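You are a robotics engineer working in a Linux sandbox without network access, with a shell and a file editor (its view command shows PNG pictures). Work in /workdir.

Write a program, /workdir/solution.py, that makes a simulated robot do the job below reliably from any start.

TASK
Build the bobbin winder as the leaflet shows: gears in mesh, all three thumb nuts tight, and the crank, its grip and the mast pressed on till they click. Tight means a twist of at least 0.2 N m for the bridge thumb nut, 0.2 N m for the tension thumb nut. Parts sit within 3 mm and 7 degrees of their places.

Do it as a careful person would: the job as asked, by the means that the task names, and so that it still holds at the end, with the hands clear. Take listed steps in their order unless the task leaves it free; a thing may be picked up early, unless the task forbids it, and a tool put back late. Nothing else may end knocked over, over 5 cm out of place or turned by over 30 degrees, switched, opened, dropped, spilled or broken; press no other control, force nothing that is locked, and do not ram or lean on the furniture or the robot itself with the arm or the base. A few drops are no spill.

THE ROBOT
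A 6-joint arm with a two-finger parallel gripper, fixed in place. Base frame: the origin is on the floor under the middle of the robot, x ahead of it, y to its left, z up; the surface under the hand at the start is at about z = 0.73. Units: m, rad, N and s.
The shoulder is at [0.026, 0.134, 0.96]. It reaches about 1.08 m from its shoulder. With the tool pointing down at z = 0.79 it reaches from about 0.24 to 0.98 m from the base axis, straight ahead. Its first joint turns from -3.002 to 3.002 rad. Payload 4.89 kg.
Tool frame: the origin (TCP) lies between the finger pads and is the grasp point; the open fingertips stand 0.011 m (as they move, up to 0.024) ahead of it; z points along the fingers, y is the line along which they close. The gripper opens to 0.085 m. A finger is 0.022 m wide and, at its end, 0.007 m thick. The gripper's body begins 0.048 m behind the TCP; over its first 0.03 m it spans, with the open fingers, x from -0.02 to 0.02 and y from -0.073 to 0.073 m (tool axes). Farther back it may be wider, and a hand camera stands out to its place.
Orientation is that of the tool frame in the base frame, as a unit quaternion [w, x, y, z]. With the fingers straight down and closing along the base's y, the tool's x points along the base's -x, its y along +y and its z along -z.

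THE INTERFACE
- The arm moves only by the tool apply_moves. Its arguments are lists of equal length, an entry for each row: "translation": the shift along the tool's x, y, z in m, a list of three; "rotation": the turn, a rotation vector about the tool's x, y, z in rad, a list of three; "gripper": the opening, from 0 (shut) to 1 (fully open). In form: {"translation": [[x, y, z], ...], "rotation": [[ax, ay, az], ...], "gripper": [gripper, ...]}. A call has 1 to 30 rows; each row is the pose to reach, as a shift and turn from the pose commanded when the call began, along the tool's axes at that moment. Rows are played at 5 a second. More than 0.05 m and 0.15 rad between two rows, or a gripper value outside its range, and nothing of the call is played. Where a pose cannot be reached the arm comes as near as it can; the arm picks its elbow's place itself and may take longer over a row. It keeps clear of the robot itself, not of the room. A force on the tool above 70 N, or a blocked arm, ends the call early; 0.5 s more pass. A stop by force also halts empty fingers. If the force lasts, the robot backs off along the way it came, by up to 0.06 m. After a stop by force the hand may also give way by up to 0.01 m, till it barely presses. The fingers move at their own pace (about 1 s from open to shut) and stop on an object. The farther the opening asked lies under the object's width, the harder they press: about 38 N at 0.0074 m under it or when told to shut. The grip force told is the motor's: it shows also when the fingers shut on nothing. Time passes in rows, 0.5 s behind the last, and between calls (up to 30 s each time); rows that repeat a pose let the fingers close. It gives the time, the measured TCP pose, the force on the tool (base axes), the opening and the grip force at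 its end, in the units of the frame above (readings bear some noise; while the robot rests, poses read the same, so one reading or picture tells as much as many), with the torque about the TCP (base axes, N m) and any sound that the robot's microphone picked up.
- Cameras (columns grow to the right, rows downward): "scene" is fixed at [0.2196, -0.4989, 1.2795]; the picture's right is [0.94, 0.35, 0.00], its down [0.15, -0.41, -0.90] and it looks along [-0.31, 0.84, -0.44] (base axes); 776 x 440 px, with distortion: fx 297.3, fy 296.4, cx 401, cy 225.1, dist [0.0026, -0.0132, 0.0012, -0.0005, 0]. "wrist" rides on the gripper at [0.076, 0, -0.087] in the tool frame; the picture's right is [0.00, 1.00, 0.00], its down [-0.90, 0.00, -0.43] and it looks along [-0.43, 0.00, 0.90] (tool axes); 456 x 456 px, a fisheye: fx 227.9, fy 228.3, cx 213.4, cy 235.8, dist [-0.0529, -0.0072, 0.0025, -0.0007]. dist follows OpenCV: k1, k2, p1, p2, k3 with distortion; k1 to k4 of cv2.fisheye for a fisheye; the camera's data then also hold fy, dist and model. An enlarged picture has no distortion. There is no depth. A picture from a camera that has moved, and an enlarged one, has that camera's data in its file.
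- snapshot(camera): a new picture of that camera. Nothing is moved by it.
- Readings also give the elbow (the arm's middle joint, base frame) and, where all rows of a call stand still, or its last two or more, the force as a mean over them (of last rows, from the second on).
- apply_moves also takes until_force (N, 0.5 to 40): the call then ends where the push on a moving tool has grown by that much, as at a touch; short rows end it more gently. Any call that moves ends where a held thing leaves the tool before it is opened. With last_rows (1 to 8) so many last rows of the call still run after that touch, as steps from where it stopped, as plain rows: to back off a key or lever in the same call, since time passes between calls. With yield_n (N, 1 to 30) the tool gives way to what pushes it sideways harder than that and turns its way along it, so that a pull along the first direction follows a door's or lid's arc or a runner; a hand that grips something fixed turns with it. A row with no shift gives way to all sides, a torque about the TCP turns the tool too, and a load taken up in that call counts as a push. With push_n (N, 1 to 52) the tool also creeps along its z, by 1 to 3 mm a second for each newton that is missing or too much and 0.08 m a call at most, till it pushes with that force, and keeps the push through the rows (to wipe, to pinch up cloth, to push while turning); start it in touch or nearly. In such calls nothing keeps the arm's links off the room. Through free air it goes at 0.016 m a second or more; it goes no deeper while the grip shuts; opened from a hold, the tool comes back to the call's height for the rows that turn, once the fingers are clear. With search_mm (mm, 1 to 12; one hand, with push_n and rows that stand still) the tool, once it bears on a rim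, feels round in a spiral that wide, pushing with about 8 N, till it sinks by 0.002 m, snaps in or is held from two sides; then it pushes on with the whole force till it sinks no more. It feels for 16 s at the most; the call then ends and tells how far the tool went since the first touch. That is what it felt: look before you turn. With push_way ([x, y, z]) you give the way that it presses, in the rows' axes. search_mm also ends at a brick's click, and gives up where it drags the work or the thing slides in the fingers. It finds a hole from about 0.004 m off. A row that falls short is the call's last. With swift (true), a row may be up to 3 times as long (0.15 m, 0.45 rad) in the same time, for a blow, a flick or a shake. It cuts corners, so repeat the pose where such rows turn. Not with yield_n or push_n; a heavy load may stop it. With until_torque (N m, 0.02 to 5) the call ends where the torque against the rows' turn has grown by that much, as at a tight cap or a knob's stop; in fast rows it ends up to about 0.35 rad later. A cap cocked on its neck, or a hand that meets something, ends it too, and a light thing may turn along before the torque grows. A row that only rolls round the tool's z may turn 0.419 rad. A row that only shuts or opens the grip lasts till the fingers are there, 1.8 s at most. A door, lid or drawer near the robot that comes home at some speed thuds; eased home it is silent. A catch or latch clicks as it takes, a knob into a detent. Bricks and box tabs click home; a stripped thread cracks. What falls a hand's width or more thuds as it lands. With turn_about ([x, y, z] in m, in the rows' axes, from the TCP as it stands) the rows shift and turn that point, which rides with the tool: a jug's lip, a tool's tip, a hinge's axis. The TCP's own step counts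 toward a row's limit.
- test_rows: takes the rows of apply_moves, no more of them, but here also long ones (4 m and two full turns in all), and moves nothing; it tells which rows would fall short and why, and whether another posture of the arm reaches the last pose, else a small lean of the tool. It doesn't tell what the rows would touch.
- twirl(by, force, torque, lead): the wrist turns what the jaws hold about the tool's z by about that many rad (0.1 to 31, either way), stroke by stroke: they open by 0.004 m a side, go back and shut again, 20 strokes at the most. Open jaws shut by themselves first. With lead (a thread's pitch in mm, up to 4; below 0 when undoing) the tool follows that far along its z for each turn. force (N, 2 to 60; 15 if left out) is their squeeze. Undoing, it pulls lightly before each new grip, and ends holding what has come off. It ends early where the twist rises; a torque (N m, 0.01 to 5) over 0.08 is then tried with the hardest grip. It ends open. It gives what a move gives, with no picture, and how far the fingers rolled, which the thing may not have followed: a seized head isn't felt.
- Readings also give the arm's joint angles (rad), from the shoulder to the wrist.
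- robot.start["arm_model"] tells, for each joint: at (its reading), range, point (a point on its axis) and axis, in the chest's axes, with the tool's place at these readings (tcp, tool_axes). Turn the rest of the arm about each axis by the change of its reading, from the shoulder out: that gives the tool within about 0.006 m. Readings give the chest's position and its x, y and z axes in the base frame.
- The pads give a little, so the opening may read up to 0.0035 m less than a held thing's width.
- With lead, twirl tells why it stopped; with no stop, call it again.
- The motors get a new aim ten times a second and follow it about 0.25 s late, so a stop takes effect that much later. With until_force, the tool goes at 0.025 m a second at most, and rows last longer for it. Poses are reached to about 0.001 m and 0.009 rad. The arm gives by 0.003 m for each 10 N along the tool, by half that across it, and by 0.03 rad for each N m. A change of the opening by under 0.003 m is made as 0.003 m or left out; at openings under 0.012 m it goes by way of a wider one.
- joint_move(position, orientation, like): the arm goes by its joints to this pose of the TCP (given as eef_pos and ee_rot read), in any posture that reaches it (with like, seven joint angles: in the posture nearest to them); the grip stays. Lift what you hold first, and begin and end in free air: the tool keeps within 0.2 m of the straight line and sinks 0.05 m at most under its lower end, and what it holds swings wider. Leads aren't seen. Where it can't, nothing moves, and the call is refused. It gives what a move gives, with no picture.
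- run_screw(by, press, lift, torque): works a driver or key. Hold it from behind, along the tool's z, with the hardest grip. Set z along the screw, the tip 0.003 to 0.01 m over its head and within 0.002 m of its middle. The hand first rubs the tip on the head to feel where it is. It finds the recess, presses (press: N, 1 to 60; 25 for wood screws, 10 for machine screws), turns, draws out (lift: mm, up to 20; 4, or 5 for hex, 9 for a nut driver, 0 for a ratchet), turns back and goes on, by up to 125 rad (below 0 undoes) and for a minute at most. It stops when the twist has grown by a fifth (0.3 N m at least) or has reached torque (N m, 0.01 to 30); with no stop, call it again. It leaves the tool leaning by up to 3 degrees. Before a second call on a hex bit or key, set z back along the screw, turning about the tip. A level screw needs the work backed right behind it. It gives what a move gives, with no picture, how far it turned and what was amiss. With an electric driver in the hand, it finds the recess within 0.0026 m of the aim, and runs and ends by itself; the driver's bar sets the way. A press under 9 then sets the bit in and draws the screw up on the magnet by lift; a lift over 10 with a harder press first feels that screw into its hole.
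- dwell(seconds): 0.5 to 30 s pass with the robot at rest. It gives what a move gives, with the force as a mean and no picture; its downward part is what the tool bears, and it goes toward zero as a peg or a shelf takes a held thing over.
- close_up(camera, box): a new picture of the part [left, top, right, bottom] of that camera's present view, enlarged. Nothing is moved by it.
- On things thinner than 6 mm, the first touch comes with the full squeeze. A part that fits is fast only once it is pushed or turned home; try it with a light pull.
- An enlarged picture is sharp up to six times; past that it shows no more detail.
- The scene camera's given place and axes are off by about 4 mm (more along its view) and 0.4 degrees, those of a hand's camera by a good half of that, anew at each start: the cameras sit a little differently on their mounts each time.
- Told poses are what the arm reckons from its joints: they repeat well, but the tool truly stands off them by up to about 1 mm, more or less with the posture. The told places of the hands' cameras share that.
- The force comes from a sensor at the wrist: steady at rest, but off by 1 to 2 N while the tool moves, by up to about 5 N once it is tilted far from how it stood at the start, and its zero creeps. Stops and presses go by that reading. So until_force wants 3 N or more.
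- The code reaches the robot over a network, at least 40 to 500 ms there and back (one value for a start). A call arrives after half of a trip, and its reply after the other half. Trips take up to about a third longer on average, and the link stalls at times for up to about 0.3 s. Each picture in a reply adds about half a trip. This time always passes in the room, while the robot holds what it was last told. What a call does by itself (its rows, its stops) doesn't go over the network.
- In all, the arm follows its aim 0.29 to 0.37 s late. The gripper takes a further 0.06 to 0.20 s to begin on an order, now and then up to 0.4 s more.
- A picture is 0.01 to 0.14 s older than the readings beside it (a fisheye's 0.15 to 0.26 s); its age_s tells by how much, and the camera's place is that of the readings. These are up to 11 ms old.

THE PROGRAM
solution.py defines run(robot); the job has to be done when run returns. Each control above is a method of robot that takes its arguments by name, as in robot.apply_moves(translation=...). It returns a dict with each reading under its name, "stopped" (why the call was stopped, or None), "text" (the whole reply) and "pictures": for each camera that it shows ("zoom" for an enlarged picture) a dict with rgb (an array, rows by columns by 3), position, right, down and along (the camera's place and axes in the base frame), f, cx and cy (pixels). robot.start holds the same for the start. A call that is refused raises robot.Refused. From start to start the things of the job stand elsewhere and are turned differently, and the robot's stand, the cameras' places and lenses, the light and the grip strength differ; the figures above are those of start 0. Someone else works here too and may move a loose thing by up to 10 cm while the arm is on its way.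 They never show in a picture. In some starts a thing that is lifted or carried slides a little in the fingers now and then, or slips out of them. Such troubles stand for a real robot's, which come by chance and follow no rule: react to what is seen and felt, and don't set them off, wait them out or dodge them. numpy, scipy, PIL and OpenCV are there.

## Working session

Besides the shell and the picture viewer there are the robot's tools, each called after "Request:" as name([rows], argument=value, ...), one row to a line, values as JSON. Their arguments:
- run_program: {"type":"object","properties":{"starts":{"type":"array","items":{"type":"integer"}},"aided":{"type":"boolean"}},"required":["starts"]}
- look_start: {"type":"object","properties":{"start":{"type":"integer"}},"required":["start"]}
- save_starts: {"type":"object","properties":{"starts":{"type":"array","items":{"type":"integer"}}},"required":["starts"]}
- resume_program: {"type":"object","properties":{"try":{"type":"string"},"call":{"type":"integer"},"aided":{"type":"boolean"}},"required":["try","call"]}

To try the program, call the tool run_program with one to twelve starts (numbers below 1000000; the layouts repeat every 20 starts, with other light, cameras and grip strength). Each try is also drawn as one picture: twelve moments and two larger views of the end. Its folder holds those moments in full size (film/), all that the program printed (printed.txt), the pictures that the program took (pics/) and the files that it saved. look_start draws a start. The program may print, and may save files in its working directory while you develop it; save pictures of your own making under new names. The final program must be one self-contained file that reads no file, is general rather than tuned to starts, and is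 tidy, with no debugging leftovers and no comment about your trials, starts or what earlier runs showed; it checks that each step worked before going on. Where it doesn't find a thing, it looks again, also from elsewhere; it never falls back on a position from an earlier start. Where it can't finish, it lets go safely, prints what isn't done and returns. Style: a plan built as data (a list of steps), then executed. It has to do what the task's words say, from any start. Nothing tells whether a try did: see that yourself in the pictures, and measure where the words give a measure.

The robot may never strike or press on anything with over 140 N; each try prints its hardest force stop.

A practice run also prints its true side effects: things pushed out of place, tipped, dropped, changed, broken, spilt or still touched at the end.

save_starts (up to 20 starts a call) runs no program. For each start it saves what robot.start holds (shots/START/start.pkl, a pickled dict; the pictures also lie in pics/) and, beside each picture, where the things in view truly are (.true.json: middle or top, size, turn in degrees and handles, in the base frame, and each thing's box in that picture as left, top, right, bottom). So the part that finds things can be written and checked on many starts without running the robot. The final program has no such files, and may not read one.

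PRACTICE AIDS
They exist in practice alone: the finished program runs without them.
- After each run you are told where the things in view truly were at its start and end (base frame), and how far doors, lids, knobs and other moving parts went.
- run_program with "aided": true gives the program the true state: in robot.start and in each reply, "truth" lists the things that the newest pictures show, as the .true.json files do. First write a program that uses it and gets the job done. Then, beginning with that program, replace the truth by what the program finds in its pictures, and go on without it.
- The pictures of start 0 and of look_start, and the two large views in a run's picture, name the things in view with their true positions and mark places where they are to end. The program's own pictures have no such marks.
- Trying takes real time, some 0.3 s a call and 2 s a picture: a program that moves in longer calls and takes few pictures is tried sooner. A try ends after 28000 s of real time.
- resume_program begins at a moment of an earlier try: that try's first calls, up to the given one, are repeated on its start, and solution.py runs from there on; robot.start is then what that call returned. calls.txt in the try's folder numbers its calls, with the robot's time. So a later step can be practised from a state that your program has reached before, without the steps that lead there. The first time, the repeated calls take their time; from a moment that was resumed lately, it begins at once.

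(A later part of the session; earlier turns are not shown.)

View /workdir/tmp/wrists.png

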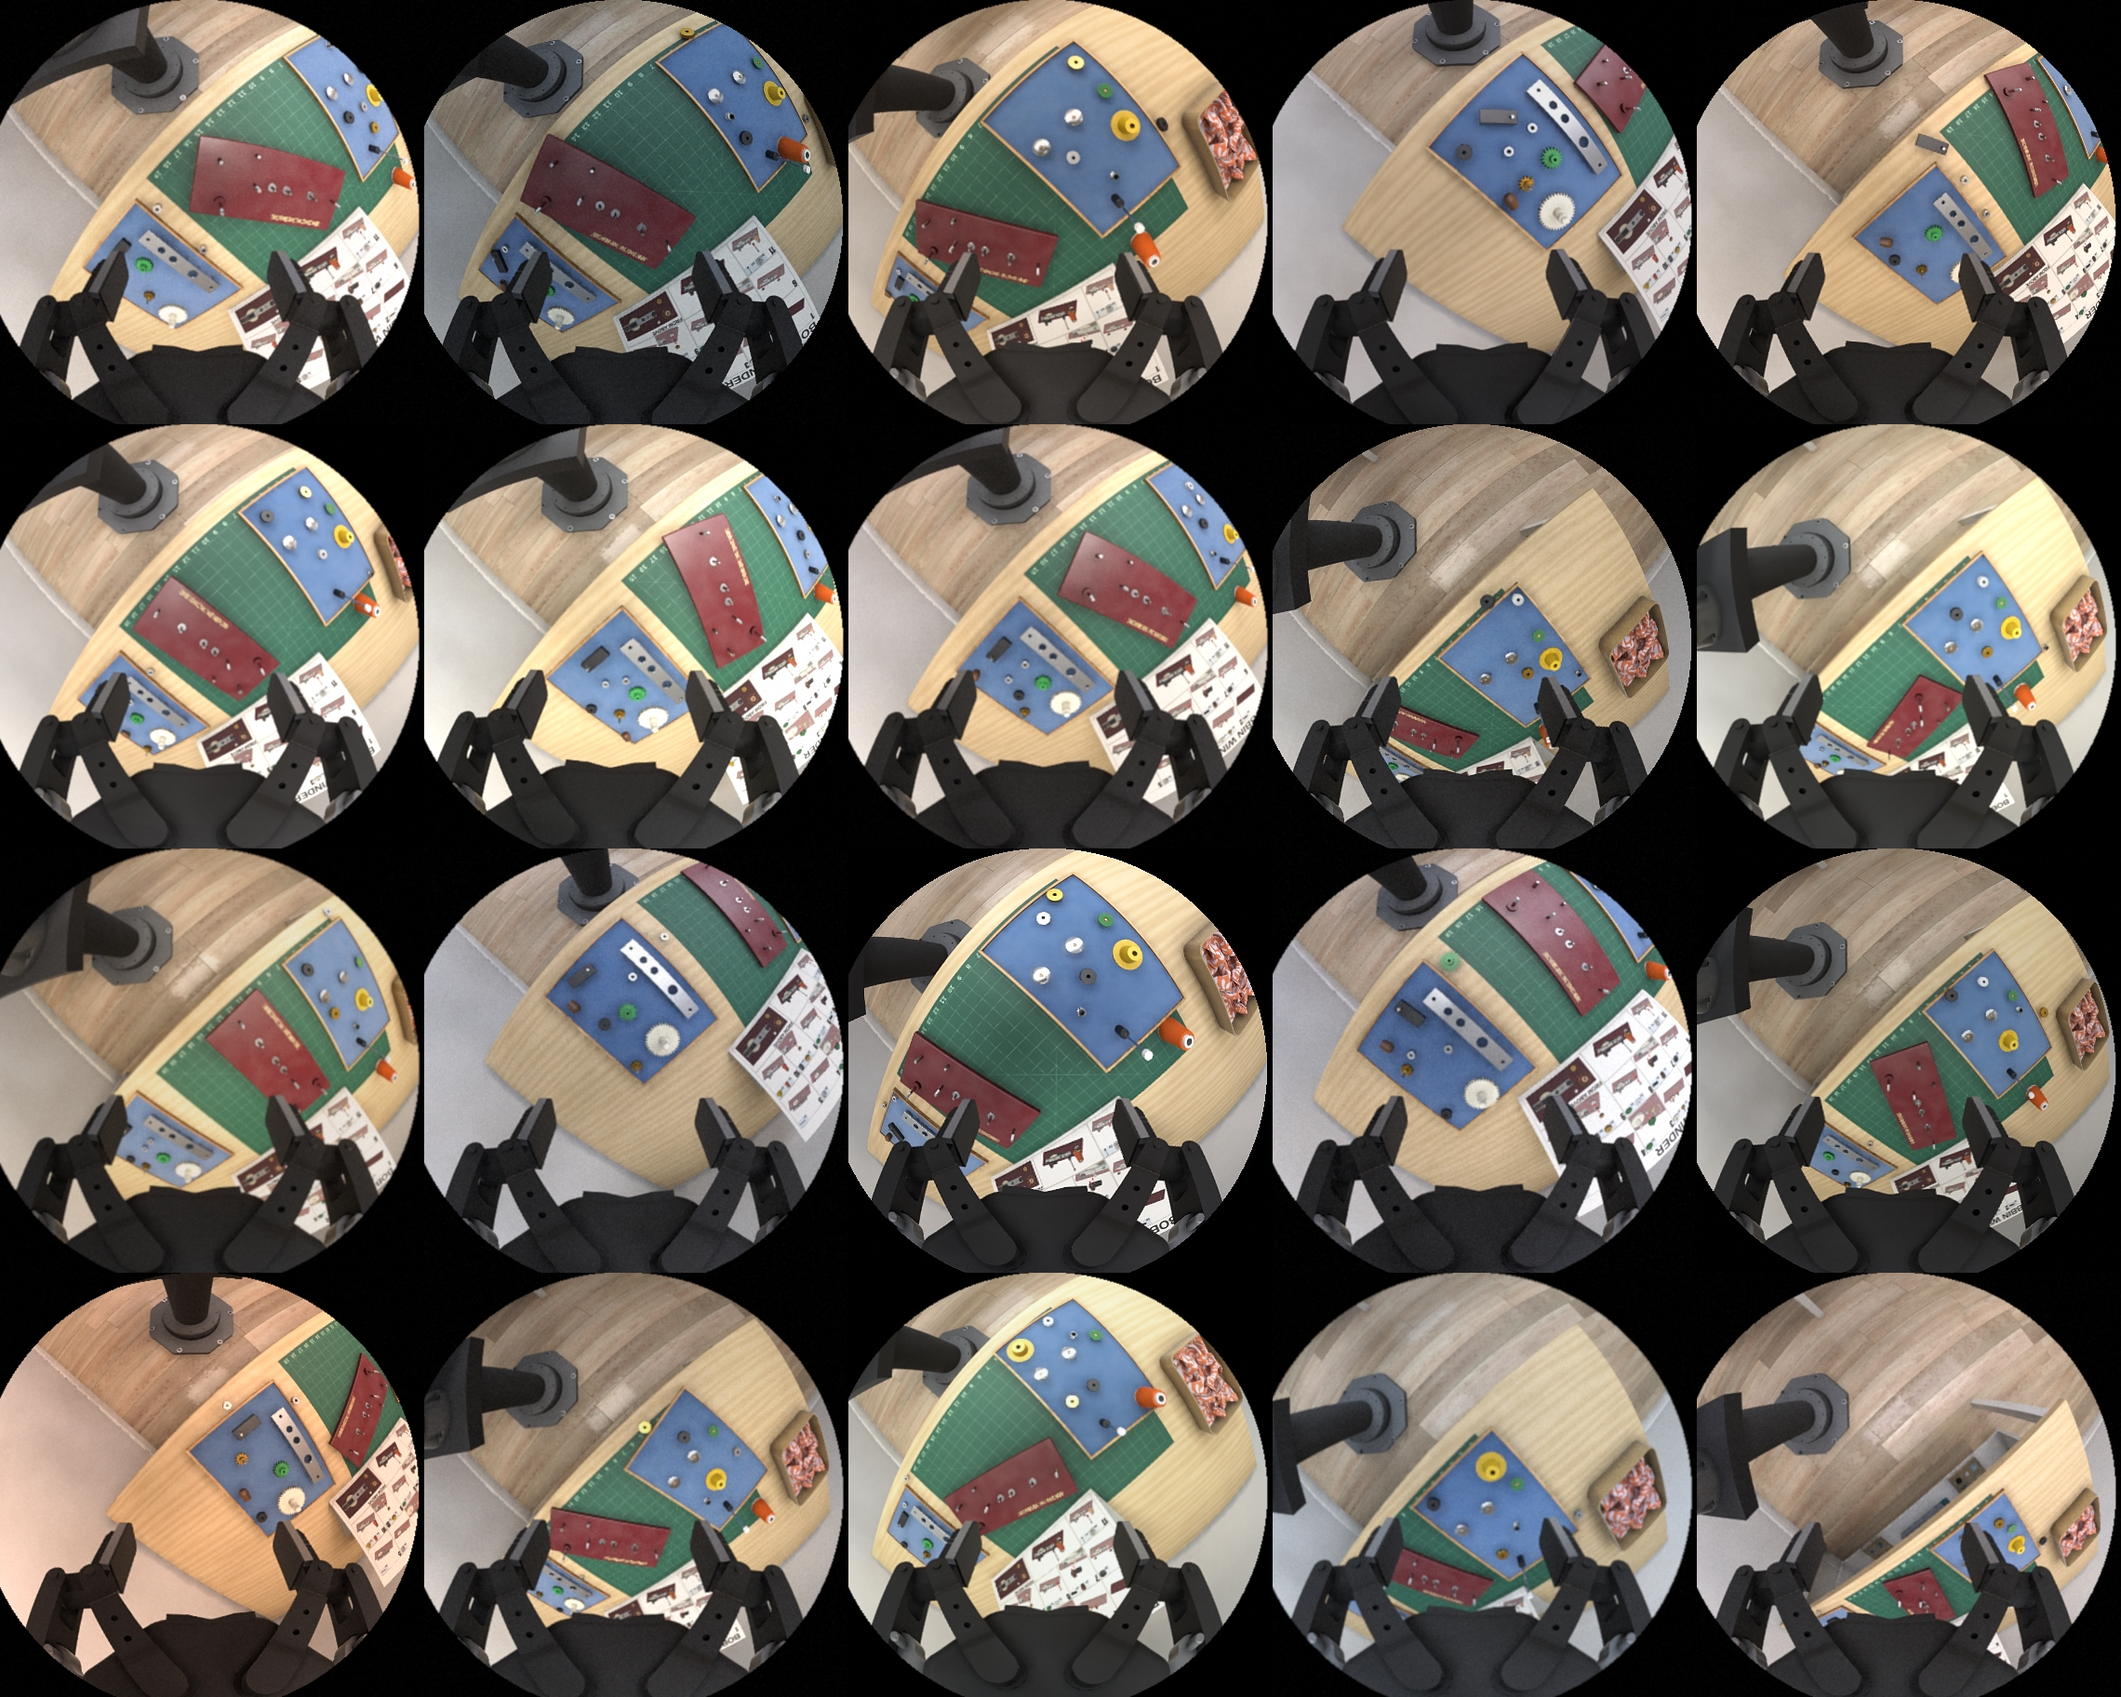

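View /workdir/tmp/scenes0.png

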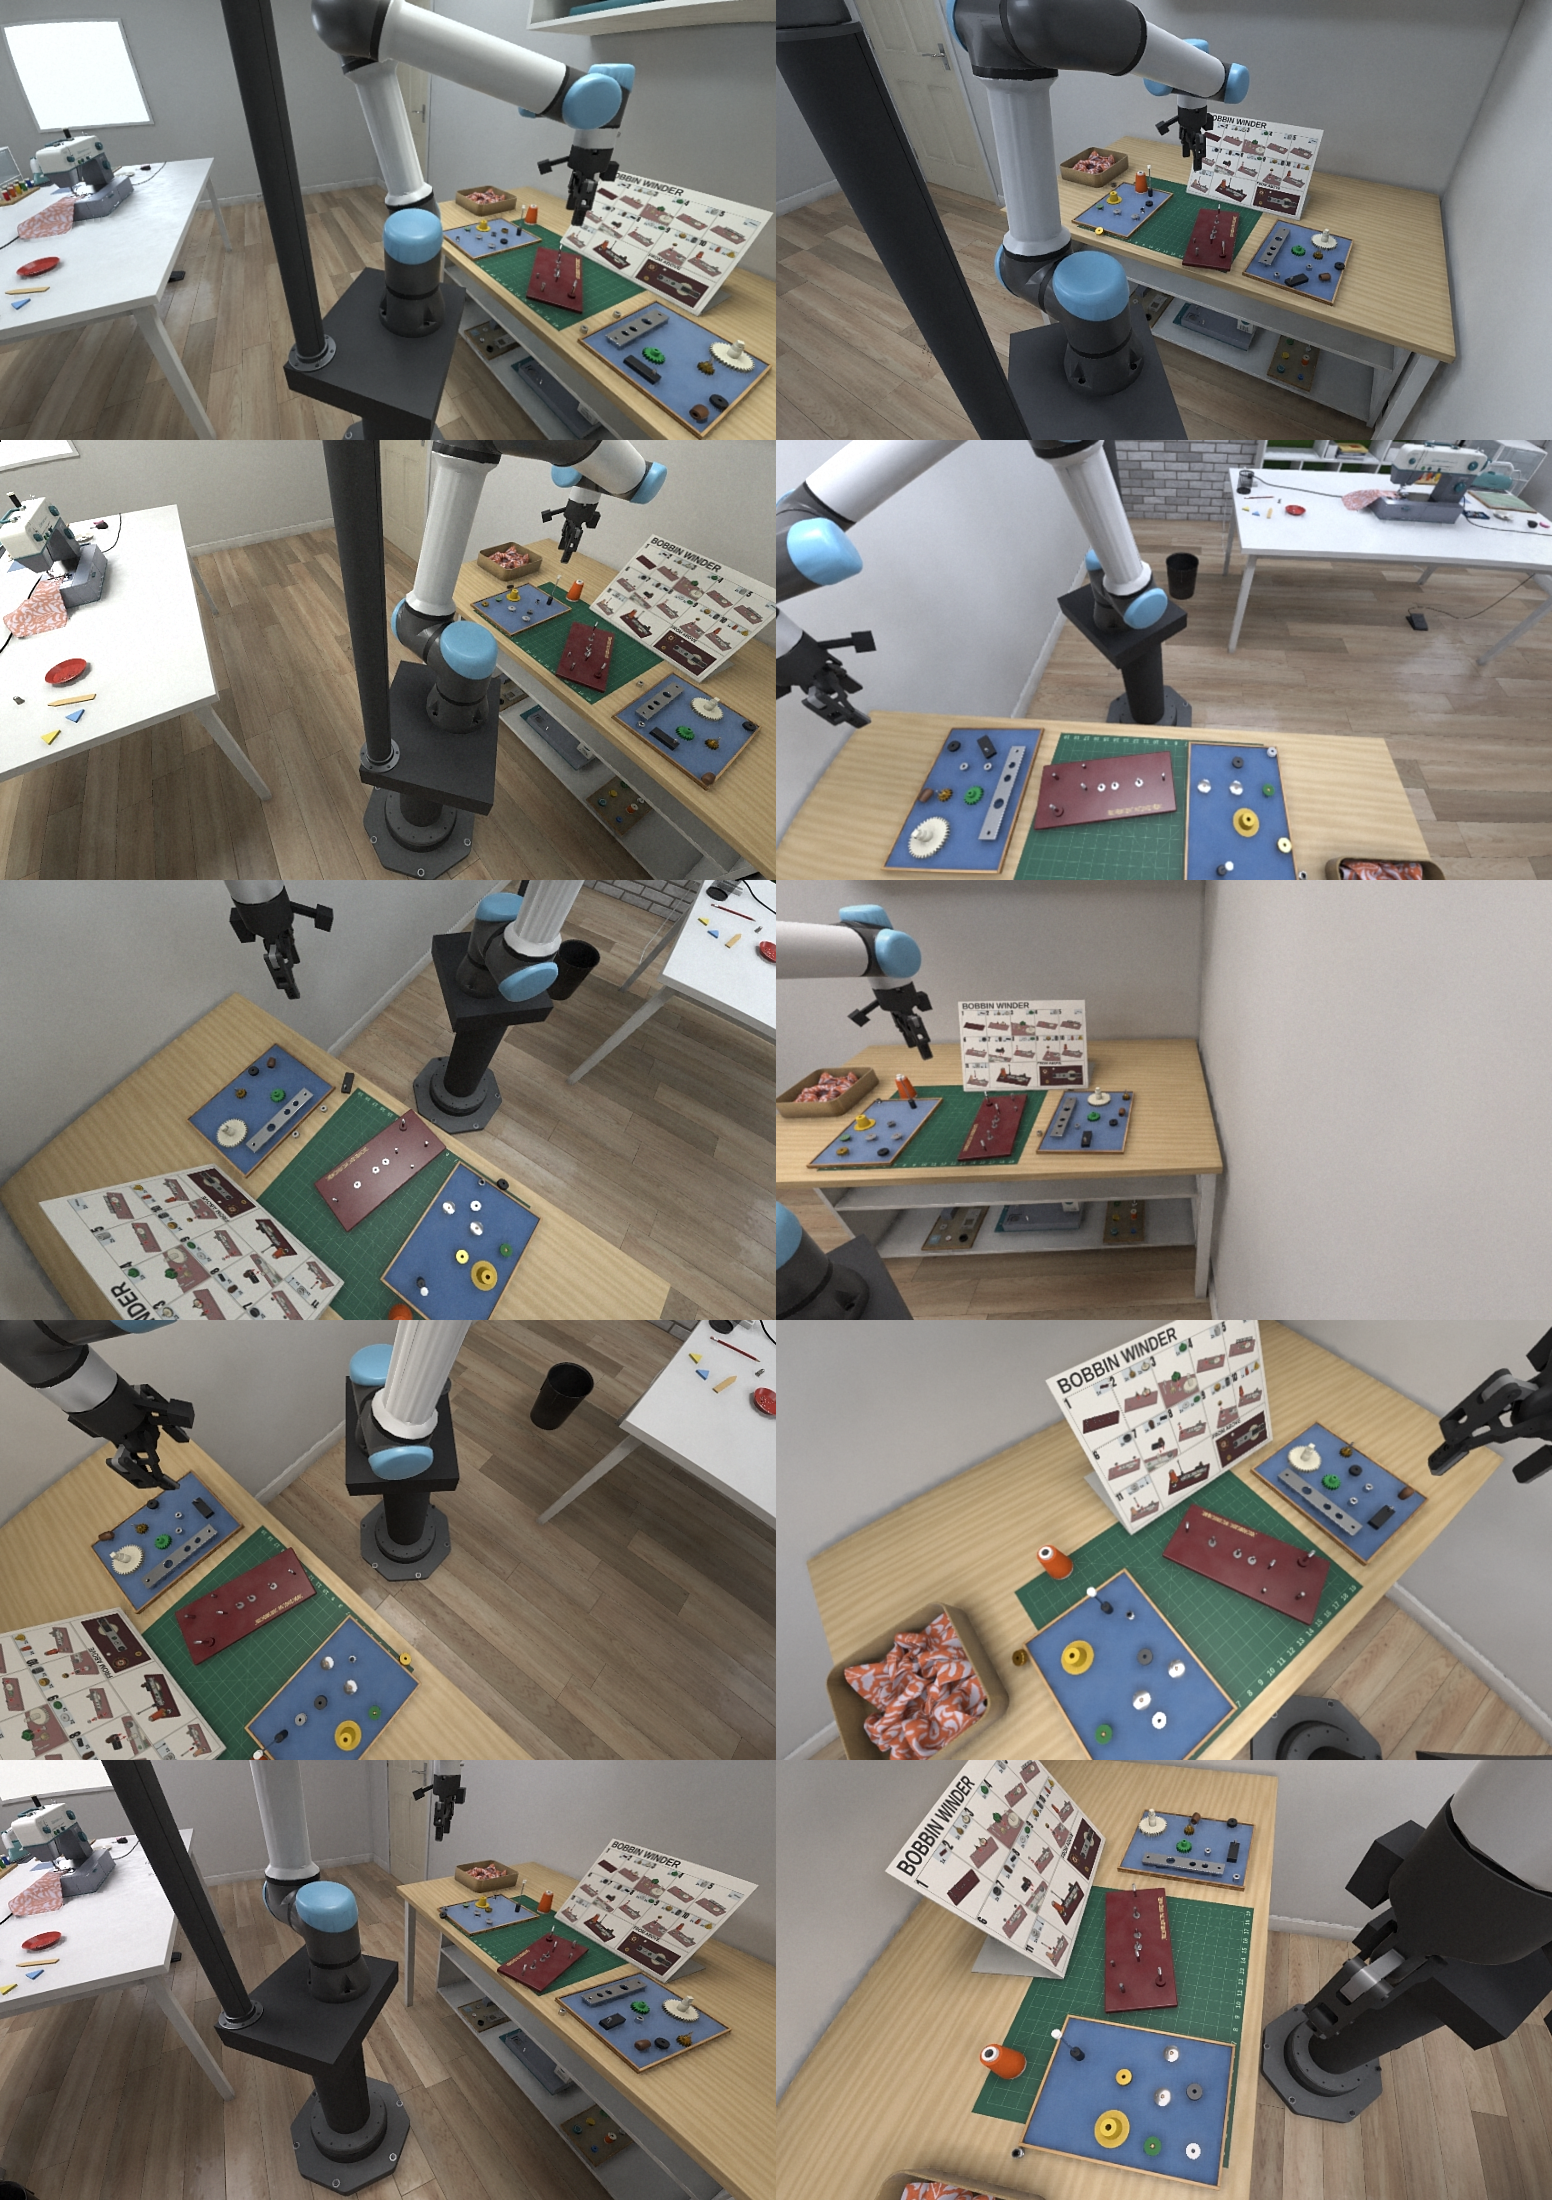

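```bash
cd /workdir; cat > solution.py <<'EOF'
import numpy as np, pickle
from scipy.spatial.transform import Rotation as Rot
from PIL import Image

def quat(R):
    q = Rot.from_matrix(R).as_quat()
    return [float(q[3]), float(q[0]), float(q[1]), float(q[2])]

def down(yaw, pitch=0.0):
    """tool pointing down; tool -x heads along yaw; pitch leans the fingers toward yaw"""
    R0 = np.array([[-1, 0, 0], [0, 1, 0], [0, 0, -1.0]])
    return Rot.from_euler('z', yaw).as_matrix() @ Rot.from_euler('y', -pitch).as_matrix() @ R0

def run(robot):
    print(robot.start['text'])
    r = robot.joint_move(position=[0.47, 0.46, 1.0], orientation=quat(down(np.radians(45), np.radians(15))))
    print(r['text'])
    r = robot.snapshot(camera='wrist')
    print(r['text'], r.keys())
    r = robot.close_up(camera='wrist', box=[114, 100, 342, 328])
    print(r['text'], {k: (v if k != 'rgb' else v.shape) for k, v in r['pictures']['zoom'].items()})
    r = robot.snapshot(camera='scene')
    r = robot.apply_moves(translation=[[0,0,0]], rotation=[[0,0,0]], gripper=[1])
    print(r['text'], r.keys(), r['pictures'].keys())
    print(r.get('truth'))
EOF
```

```text
(no output)
```

Request:
run_program(starts=[0], aided=true)

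```text
start 0: the program ran to its end; ended at 4 s after 5 calls; force stops 0; side effects: none; picture: runs/003_start0/film.png
truly, at the start (base frame, m): winder base middle [0.403, 0.361, 0.765], turned 82.0 degrees; large gear middle [0.733, 0.154, 0.762], turned -16.0 degrees; middle gear middle [0.571, 0.105, 0.748], turned -119.0 degrees; spindle gear middle [0.664, 0.103, 0.755], turned -45.0 degrees; bridge spacer middle [0.531, 0.23, 0.737], turned -24.0 degrees; bridge spacer middle [0.444, 0.146, 0.737], turned -52.0 degrees; gear bridge middle [0.564, 0.186, 0.748], turned 45.0 degrees; bare steel bobbin middle [0.203, 0.564, 0.743], turned -44.0 degrees; tension disc middle [0.153, 0.52, 0.747], turned -46.0 degrees; tension disc middle [0.203, 0.468, 0.747], turned -46.0 degrees; tension felt middle [0.102, 0.571, 0.747], turned -46.0 degrees; tension spring middle [0.082, 0.479, 0.744], turned 119.0 degrees; cone holder middle [0.159, 0.61, 0.753], turned -46.0 degrees; small thread cone middle [0.339, 0.746, 0.769], turned 59.0 degrees; bridge thumb nut middle [0.649, 0.017, 0.744], turned 13.0 degrees; bridge thumb nut middle [0.243, 0.514, 0.744], turned -94.0 degrees
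truly, at the end (base frame, m): winder base middle [0.403, 0.361, 0.765], turned 82.0 degrees; large gear middle [0.733, 0.154, 0.762], turned -16.0 degrees; middle gear middle [0.571, 0.105, 0.748], turned -119.0 degrees; spindle gear middle [0.664, 0.103, 0.755], turned -45.0 degrees; bridge spacer middle [0.531, 0.23, 0.737], turned -24.0 degrees; bridge spacer middle [0.444, 0.146, 0.737], turned -52.0 degrees; gear bridge middle [0.564, 0.186, 0.748], turned 45.0 degrees; bare steel bobbin middle [0.203, 0.564, 0.743], turned -44.0 degrees; tension disc middle [0.153, 0.52, 0.747], turned -46.0 degrees; tension disc middle [0.203, 0.468, 0.747], turned -46.0 degrees; tension felt middle [0.102, 0.571, 0.747], turned -46.0 degrees; cone holder middle [0.159, 0.61, 0.753], turned -46.0 degrees; small thread cone middle [0.339, 0.746, 0.769], turned 59.0 degrees; bridge thumb nut middle [0.649, 0.017, 0.744], turned 13.0 degrees; bridge thumb nut middle [0.243, 0.514, 0.744], turned -94.0 degrees; winder crank middle [0.535, 0.057, 0.75], turned -45.0 degrees
ce', 'ft_torque', 'finger_gap', 'grasp_force', 'joint angles', 'elbow', "joints allow a turn about the tool's z of", 'chest position', 'chest axes', 'truth', 'pictures']) dict_keys([])
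[{'name': 'winder base', 'centre': [0.403, 0.361, 0.765], 'size': [0.3, 0.136, 0.07], 'yaw': 82.0, 'tilt': 0, 'foot_top_z': [0.73, 0.8]}, {'name': 'large gear', 'centre': [0.733, 0.154, 0.762], 'size': [0.075, 0.075, 0.05], 'yaw': -16.0, 'tilt': 0, 'foot_top_z': [0.737, 0.787]}, {'name': 'middle gear', 'centre': [0.571, 0.105, 0.748], 'size': [0.039, 0.039, 0.022], 'yaw': -119.0, 'tilt': 0, 'foot_top_z': [0.737, 0.759]}, {'name': 'spindle gear', 'centre': [0.664, 0.103, 0.755], 'size': [0.027, 0.027, 0.037], 'yaw': -45.0, 'tilt': 0, 'foot_top_z': [0.737, 0.774]}, {'name': 'bridge spacer', 'centre': [0.531, 0.23, 0.737], 'size': [0.016, 0.016, 0.014], 'yaw': -24.0, 'tilt': 0, 'foot_top_z': [0.73, 0.744]}, {'name': 'bridge spacer', 'centre': [0.444, 0.146, 0.737], 'size': [0.016, 0.016, 0.014], 'yaw': -52.0, 'tilt': 0, 'foot_top_z': [0.73, 0.744]}, {'name': 'gear bridge', 'centre': [0.564, 0.186, 0.748], 'size': [0.198, 0.034, 0.006], 'yaw': 45.0, 'tilt': 0, 'foot_top_z': [0.745, 0.751]}, {'name': 'bare steel bobbin', 'centre': [0.203, 0.564, 0.743], 'size': [0.02, 0.02, 0.012], 'yaw': -44.0, 'tilt': 0, 'foot_top_z': [0.737, 0.748]}, {'name': 'tension disc', 'centre': [0.153, 0.52, 0.747], 'size': [0.028, 0.027, 0.004], 'yaw': -46.0, 'tilt': 0, 'foot_top_z': [0.745, 0.749]}, {'name': 'tension disc', 'centre': [0.203, 0.468, 0.747], 'size': [0.028, 0.027, 0.004], 'yaw': -46.0, 'tilt': 0, 'foot_top_z': [0.745, 0.749]}, {'name': 'tension felt', 'centre': [0.102, 0.571, 0.747], 'size': [0.026, 0.025, 0.004], 'yaw': -46.0, 'tilt': 0, 'foot_top_z': [0.745, 0.749]}, {'name': 'cone holder', 'centre': [0.159, 0.61, 0.753], 'size': [0.054, 0.054, 0.032], 'yaw': -46.0, 'tilt': 0, 'foot_top_z': [0.737, 0.769]}, {'name': 'small thread cone', 'centre': [0.339, 0.746, 0.769], 'size': [0.048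, 0.048, 0.078], 'yaw': 59.0, 'tilt': 0, 'foot_top_z': [0.73, 0.808]}, {'name': 'bridge thumb nut', 'centre': [0.649, 0.017, 0.744], 'size': [0.026, 0.026, 0.014], 'yaw': 13.0, 'tilt': 0, 'foot_top_z': [0.737, 0.751]}, {'name': 'bridge thumb nut', 'centre': [0.243, 0.514, 0.744], 'size': [0.026, 0.026, 0.014], 'yaw': -94.0, 'tilt': 0, 'foot_top_z': [0.737, 0.751]}, {'name': 'winder crank', 'centre': [0.535, 0.057, 0.75], 'size': [0.06, 0.024, 0.027], 'yaw': -45.0, 'tilt': 0, 'foot_top_z': [0.737, 0.764]}]
```

```bash
cd /workdir; ls -R runs/003_start0; cut -c1-600 runs/003_start0/printed.txt; cat runs/003_start0/calls.txt
```

```text
runs/003_start0:
calls.txt
film
film.png
pics
printed.txt
solution.py

runs/003_start0/film:
00_0s.png
01_0s.png
02_0s.png
03_3s.png
04_3s.png
05_3s.png
06_3s.png
07_3s.png
08_3s.png
09_4s.png
10_4s.png
11_4s.png

runs/003_start0/pics:
000_scene.json
000_scene.png
000_wrist.json
000_wrist.png
002_wrist.json
002_wrist.png
003_zoom.json
003_zoom.png
004_scene.json
004_scene.png
clock: 0.0
eef_pos: [0.3732, 0.2185, 1.0007]
ee_rot: [-0.001, 0.0, 1.0, 0.0]
ft_force: [0.0, 0.0, 0.0]
ft_torque: [0.0, 0.0, 0.0]
finger_gap: 0.0851
grasp_force: 0.0
joint angles: [0.25, -0.269, 0.0, 2.169, 1.899, 1.571, 0.251]
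elbow: [-0.0508, -0.0209, 1.3701]
chest position: [-0.0001, -0.0, 0.9599]
chest axes: [[1.0, 0.0, 0.0], [0.0, 1.0, 0.0], [0.0, 0.0, 1.0]]
clock: 2.4
eef_pos: [0.4702, 0.4602, 0.9997]
ee_rot: [0.122, -0.379, 0.916, 0.049]
ft_force: [0.5, -0.9, 0.2]
ft_torque: [0.14, 0.05, 0.04]
finger_gap: 0.0851
grasp_force: 0.0
joint angles: [0.606, 0.204, 0.0, 1.81, 2.274, 1.525, -0.175]
elbow: [0.127, 0.0552, 1.376]
chest position: [-0.0001, -0.0, 0.9599]
chest axes: [[1.0, 0.0, 0.0], [0.0, 1.0, 0.0], [0.0, 0.0, 1.0]]
taken dict_keys(['stopped', 'text', 'taken', 'truth', 'pictures'])
1.47 times; it has an f, cx and cy of its own {'position': array([0.4022, 0.3919, 1.0647]), 'right': array([-0.7077,  0.7065, -0.0029]), 'down': array([0.5355, 0.5391, 0.6501]), 'along': array([ 0.4608,  0.4585, -0.7598]), 'f': 336.1, 'cx': 189.6, 'cy': 283.4, 'age_s': 0.19, 'rgb': (456, 456, 3)}
clock: 4.0
eef_pos: [0.4702, 0.4602, 0.9997]
ee_rot: [0.122, -0.379, 0.916, 0.049]
ft_force: [0.4, -0.8, 0.1]
mean force: [0.46, -0.74, 0.08]
ft_torque: [0.11, 0.04, 0.04]
finger_gap: 0.0851
grasp_force: 0.0
joint angles: [0.606, 0.204, 0.0, 1.81, 2.274, 1.525, -0.175]
elbow: [0.127, 0.0552, 1.376]
joints allow a turn about the tool's z of: [3.142, -2.793]
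chest position: [-0.0001, -0.0, 0.9599]
chest axes: [[1.0, 0.0, 0.0], [0.0, 1.0, 0.0], [0.0, 0.0, 1.0]] dict_keys(['stopped', 'text', 'clock', 'eef_pos', 'ee_rot', 'ft_force', 'mean force', 'ft_torque', 'finger_gap', 'grasp_force', 'joint angles', 'elbow', "joints allow a turn about the tool's z of", 'chest position', 'chest axes', 'truth', 'pictures']) dict_keys([])
[{'name': 'winder base', 'centre': [0.403, 0.361, 0.765], 'size': [0.3, 0.136, 0.07], 'yaw': 82.0, 'tilt': 0, 'foot_top_z': [0.73, 0.8]}, {'name': 'large gear', 'centre': [0.733, 0.154, 0.762], 'size': [0.075, 0.075, 0.05], 'yaw': -16.0, 'tilt': 0, 'foot_top_z': [0.737, 0.787]}, {'name': 'middle gear', 'centre': [0.571, 0.105, 0.748], 'size': [0.039, 0.039, 0.022], 'yaw': -119.0, 'tilt': 0, 'foot_top_z': [0.737, 0.759]}, {'name': 'spindle gear', 'centre': [0.664, 0.103, 0.755], 'size': [0.027, 0.027, 0.037], 'yaw': -45.0, 'tilt': 0, 'foot_top_z': [0.737, 0.774]}, {'name': 'bridge spacer', 'cen
1 2.4 s joint_move
2 2.5 s snapshot
3 2.7 s close_up
4 3.0 s snapshot
5 4.0 s apply_moves
```

View /workdir/runs/003_start0/film.png

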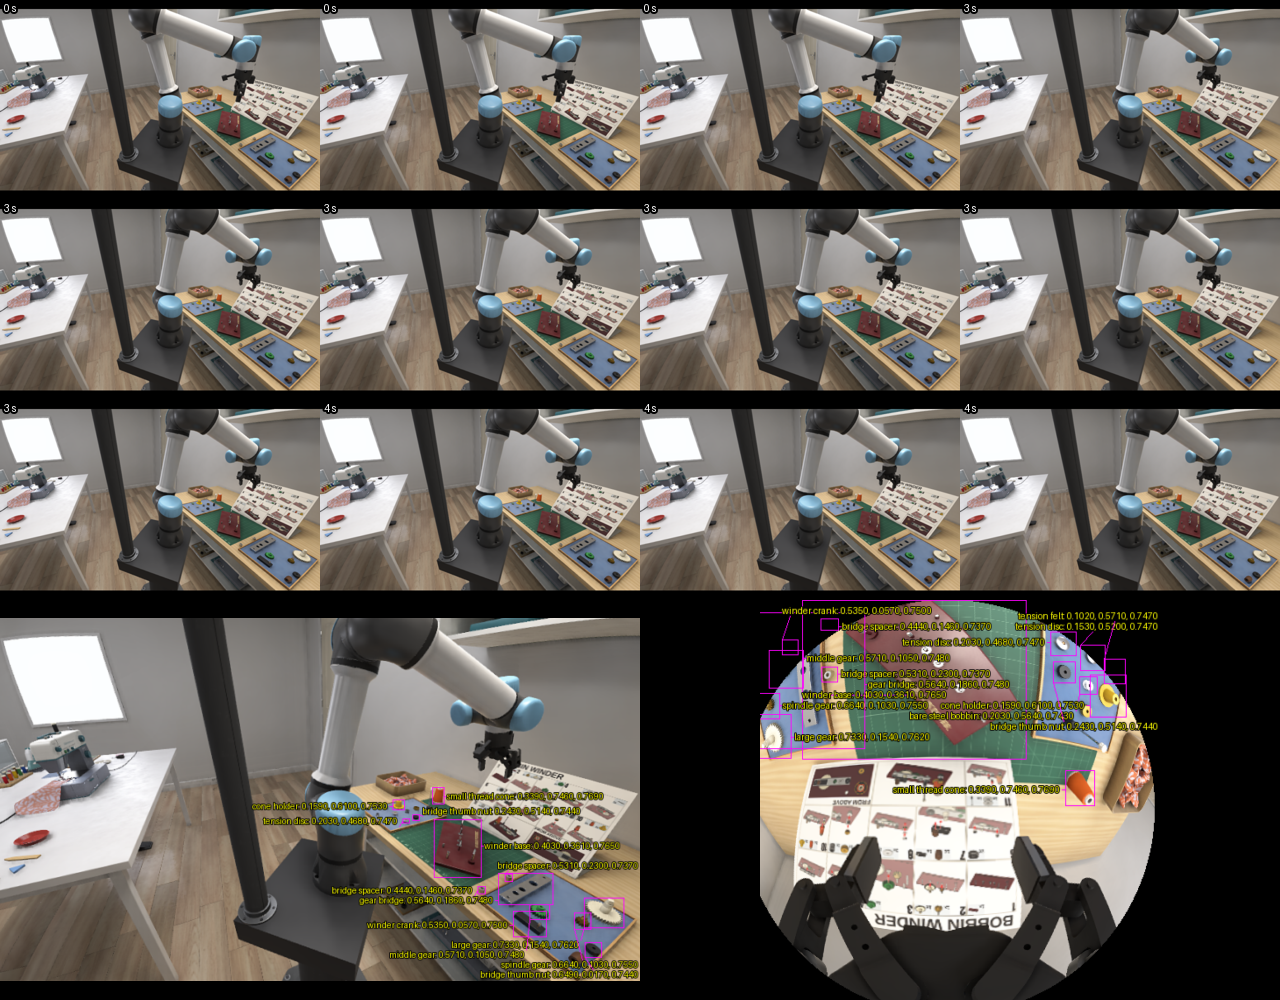

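```bash
cd /workdir; cat > solution.py <<'EOF'
import numpy as np, pickle
from scipy.spatial.transform import Rotation as Rot
from PIL import Image

def quat(R):
    q = Rot.from_matrix(R).as_quat()
    return [float(q[3]), float(q[0]), float(q[1]), float(q[2])]

def down(yaw, pitch=0.0):
    """tool pointing down; tool -x heads along yaw; pitch leans the fingers toward yaw"""
    R0 = np.array([[-1, 0, 0], [0, 1, 0], [0, 0, -1.0]])
    return Rot.from_euler('z', yaw).as_matrix() @ Rot.from_euler('y', -pitch).as_matrix() @ R0

def run(robot):
    r = robot.joint_move(position=[0.45, 0.44, 1.0], orientation=quat(down(np.radians(45), np.radians(45))))
    print(r['text'])
    r = robot.snapshot(camera='wrist')
    r = robot.close_up(camera='wrist', box=[100, 50, 340, 290])
    for y in (70, 130, 190):
        for x in (110, 170, 230):
            r = robot.close_up(camera='wrist', box=[x, y, x+85, y+85])
EOF
```

```text
(no output)
```

Request:
run_program(starts=[0])

```text
start 0: the program ran to its end; ended at 5 s after 12 calls; force stops 0; side effects: none; picture: runs/004_start0/film.png
truly, at the start (base frame, m): winder base middle [0.403, 0.361, 0.765], turned 82.0 degrees; large gear middle [0.733, 0.154, 0.762], turned -16.0 degrees; middle gear middle [0.571, 0.105, 0.748], turned -119.0 degrees; spindle gear middle [0.664, 0.103, 0.755], turned -45.0 degrees; bridge spacer middle [0.531, 0.23, 0.737], turned -24.0 degrees; bridge spacer middle [0.444, 0.146, 0.737], turned -52.0 degrees; gear bridge middle [0.564, 0.186, 0.748], turned 45.0 degrees; bare steel bobbin middle [0.203, 0.564, 0.743], turned -44.0 degrees; tension disc middle [0.153, 0.52, 0.747], turned -46.0 degrees; tension disc middle [0.203, 0.468, 0.747], turned -46.0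 degrees; tension felt middle [0.102, 0.571, 0.747], turned -46.0 degrees; tension spring middle [0.082, 0.479, 0.744], turned 119.0 degrees; cone holder middle [0.159, 0.61, 0.753], turned -46.0 degrees; small thread cone middle [0.339, 0.746, 0.769], turned 59.0 degrees; bridge thumb nut middle [0.649, 0.017, 0.744], turned 13.0 degrees; bridge thumb nut middle [0.243, 0.514, 0.744], turned -94.0 degrees
truly, at the end (base frame, m): winder base middle [0.403, 0.361, 0.765], turned 82.0 degrees; large gear middle [0.733, 0.154, 0.762], turned -16.0 degrees; middle gear middle [0.571, 0.105, 0.748], turned -119.0 degrees; spindle gear middle [0.664, 0.103, 0.755], turned -45.0 degrees; bridge spacer middle [0.531, 0.23, 0.737], turned -24.0 degrees; bridge spacer middle [0.444, 0.146, 0.737], turned -52.0 degrees; gear bridge middle [0.564, 0.186, 0.748], turned 45.0 degrees; bare steel bobbin middle [0.203, 0.564, 0.743], turned -44.0 degrees; tension disc middle [0.203, 0.468, 0.747], turned -46.0 degrees; cone holder middle [0.159, 0.61, 0.753], turned -46.0 degrees; small thread cone middle [0.339, 0.746, 0.769], turned 59.0 degrees; bridge thumb nut middle [0.649, 0.017, 0.744], turned 13.0 degrees; bridge thumb nut middle [0.243, 0.514, 0.744], turned -94.0 degrees; winder crank middle [0.535, 0.057, 0.75], turned -45.0 degrees; crank grip middle [0.604, -0.018, 0.747], turned 130.0 degrees; tension thumb nut middle [0.241, 0.604, 0.744], turned -66.0 degrees
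clock: 2.3
eef_pos: [0.4502, 0.4407, 0.9993]
ee_rot: [0.351, -0.353, 0.855, 0.145]
ft_force: [0.9, -0.9, -0.4]
ft_torque: [0.13, 0.05, 0.13]
finger_gap: 0.0851
grasp_force: 0.0
joint angles: [0.545, 0.117, 0.0, 2.248, 3.129, 1.403, -0.171]
elbow: [0.099, 0.0322, 1.382]
chest position: [-0.0001, -0.0, 0.9599]
chest axes: [[1.0, 0.0, 0.0], [0.0, 1.0, 0.0], [0.0, 0.0, 1.0]]
```

```bash
cd /workdir; python3 -c "
from PIL import Image
import glob
fs=sorted(glob.glob('runs/004_start0/pics/*zoom.png'))
print(fs)
a=Image.open(fs[0]).rotate(180).resize((912,912),Image.LANCZOS); a.save('tmp/a.png')
W=Image.new('RGB',(456*3,456*3))
for i,f in enumerate(fs[1:]):
    W.paste(Image.open(f),((i%3)*456,(i//3)*456))
W.rotate(180).save('tmp/b.png')
"
```

```text
['runs/004_start0/pics/003_zoom.png', 'runs/004_start0/pics/004_zoom.png', 'runs/004_start0/pics/005_zoom.png', 'runs/004_start0/pics/006_zoom.png', 'runs/004_start0/pics/007_zoom.png', 'runs/004_start0/pics/008_zoom.png', 'runs/004_start0/pics/009_zoom.png', 'runs/004_start0/pics/010_zoom.png', 'runs/004_start0/pics/011_zoom.png', 'runs/004_start0/pics/012_zoom.png']
```

View /workdir/tmp/a.png

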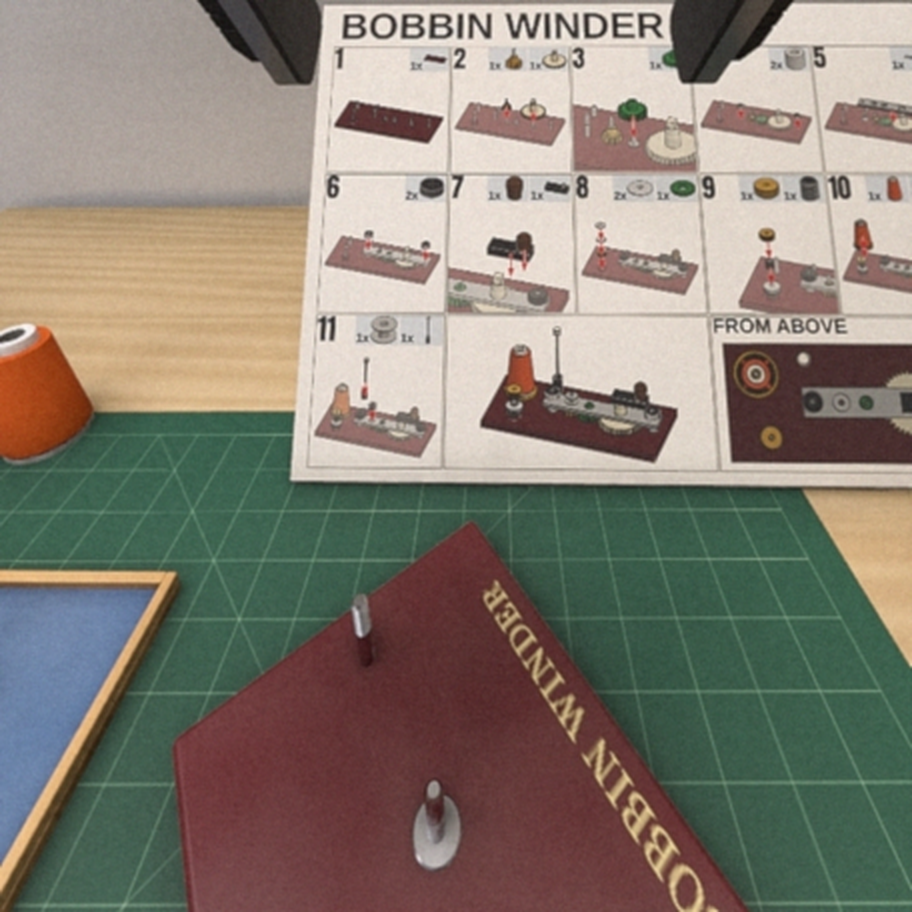

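View /workdir/tmp/b.png

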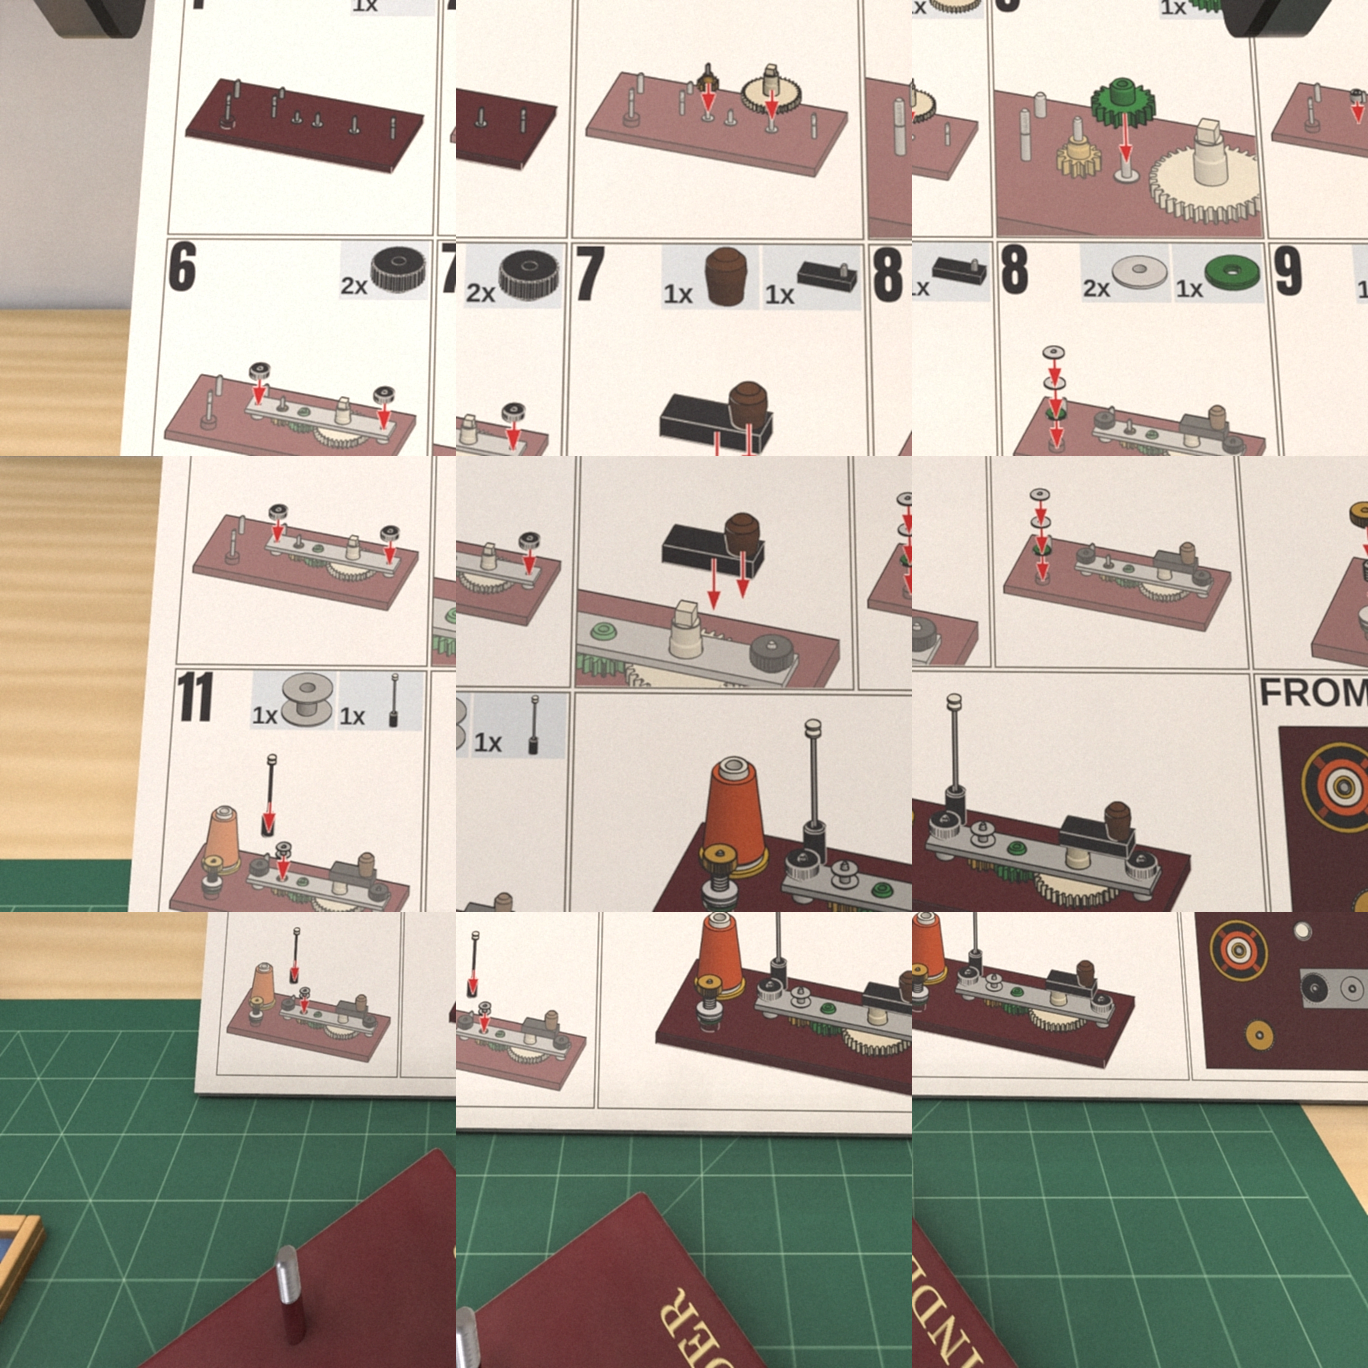

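```bash
cd /workdir; cat runs/004_start0/pics/003_zoom.json; echo; cat runs/004_start0/pics/004_zoom.json; echo; cat runs/004_start0/pics/002_wrist.json; echo; python3 -c "
import json,numpy as np
c=json.load(open('runs/004_start0/pics/003_zoom.json'))
def ray(u,v):
    d=np.array(c['along'])+np.array(c['right'])*(u-c['cx'])/c['f']+np.array(c['down'])*(v-c['cy'])/c['f']
    return d
P=np.array(c['position'])
for u,v in [(310,216),(0,212)]:
    d=ray(u,v); print(P+d*(0.731-P[2])/d[2])
d=ray(294.5,453.5); print(d)
for t in (0.3,0.35,0.4,0.45,0.5): print(P+t*d)
"
```

```text
{"position": [0.3685, 0.3588, 1.0088], "right": [-0.7065, 0.7077, -0.0036], "down": [0.2346, 0.2389, 0.9422], "along": [0.6677, 0.6649, -0.3349], "f": 248.9, "cx": 208.8, "cy": 374.0, "age_s": 0.18}
{"position": [0.3685, 0.3588, 1.0086], "right": [-0.7065, 0.7077, -0.0046], "down": [0.2329, 0.2385, 0.9428], "along": [0.6683, 0.665, -0.3334], "f": 660.6, "cx": 475.5, "cy": 702.5, "age_s": 0.187}
{"position": [0.3686, 0.3587, 1.0086], "right": [-0.7067, 0.7075, -0.0004], "down": [0.2405, 0.2407, 0.9404], "along": [0.6654, 0.6645, -0.3402], "f": 227.9, "cx": 213.4, "cy": 235.8, "fy": 228.3, "dist": [-0.0529, -0.0072, 0.0025, -0.0007], "model": "fisheye", "age_s": 0.17}
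[0.43732748 0.59692032 0.731     ]
[0.69408124 0.33402919 0.731     ]
[ 0.49937397  0.98487766 -0.03519578]
[0.51831219 0.6542633  0.99824127]
[0.54328089 0.70350718 0.99648148]
[0.56824959 0.75275106 0.99472169]
[0.59321828 0.80199495 0.9929619 ]
[0.61818698 0.85123883 0.99120211]
```

```bash
cd /workdir; mkdir -p dev; cat > dev/explib.py <<'EOF'
import numpy as np, pickle, cv2
from scipy.spatial.transform import Rotation as Rot
from PIL import Image

def quat(R):
    q = Rot.from_matrix(R).as_quat()
    return [float(q[3]), float(q[0]), float(q[1]), float(q[2])]

def down(yaw, pitch=0.0):
    R0 = np.array([[-1, 0, 0], [0, 1, 0], [0, 0, -1.0]])
    return Rot.from_euler('z', yaw).as_matrix() @ Rot.from_euler('y', -pitch).as_matrix() @ R0

def fish(cam, pts):
    pts = np.atleast_2d(pts) - cam['position']
    x, y, z = pts @ cam['right'], pts @ cam['down'], pts @ cam['along']
    r = np.hypot(x, y); th = np.arctan2(r, z); k = cam['dist']
    td = th * (1 + k[0]*th**2 + k[1]*th**4 + k[2]*th**6 + k[3]*th**8)
    return np.c_[cam['cx'] + cam['f']*td*x/r, cam['cy'] + cam['fy']*td*y/r]

def zoom_at(robot, cam, p, half):
    u, v = fish(cam, np.array(p))[0]
    return robot.close_up(camera='wrist', box=[int(u-half), int(v-half), int(u+half), int(v+half)])
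EOF
cat dev/explib.py > solution.py; cat >> solution.py <<'EOF'

def run(robot):
    A = np.array([0.437, 0.597, 0.731]); ex = np.array([0.713, -0.701, 0]); up = np.array([0.118, 0.12, 0.265])
    for s, cols in ((0.09, (0, 1)), (0.2, (2,)), (0.3, (3, 4))):
        p = A + ex*s + np.array([-0.01, -0.01, 0.27])
        r = robot.joint_move(position=list(p), orientation=quat(down(np.radians(45), np.radians(35))))
        cam = robot.snapshot(camera='wrist')['pictures']['wrist']
        for c in cols:
            for f in (0.76, 0.47, 0.18):
                zoom_at(robot, cam, A + ex*(0.047+0.077*c) + up*f, 42)
EOF
```

```text
(no output)
```

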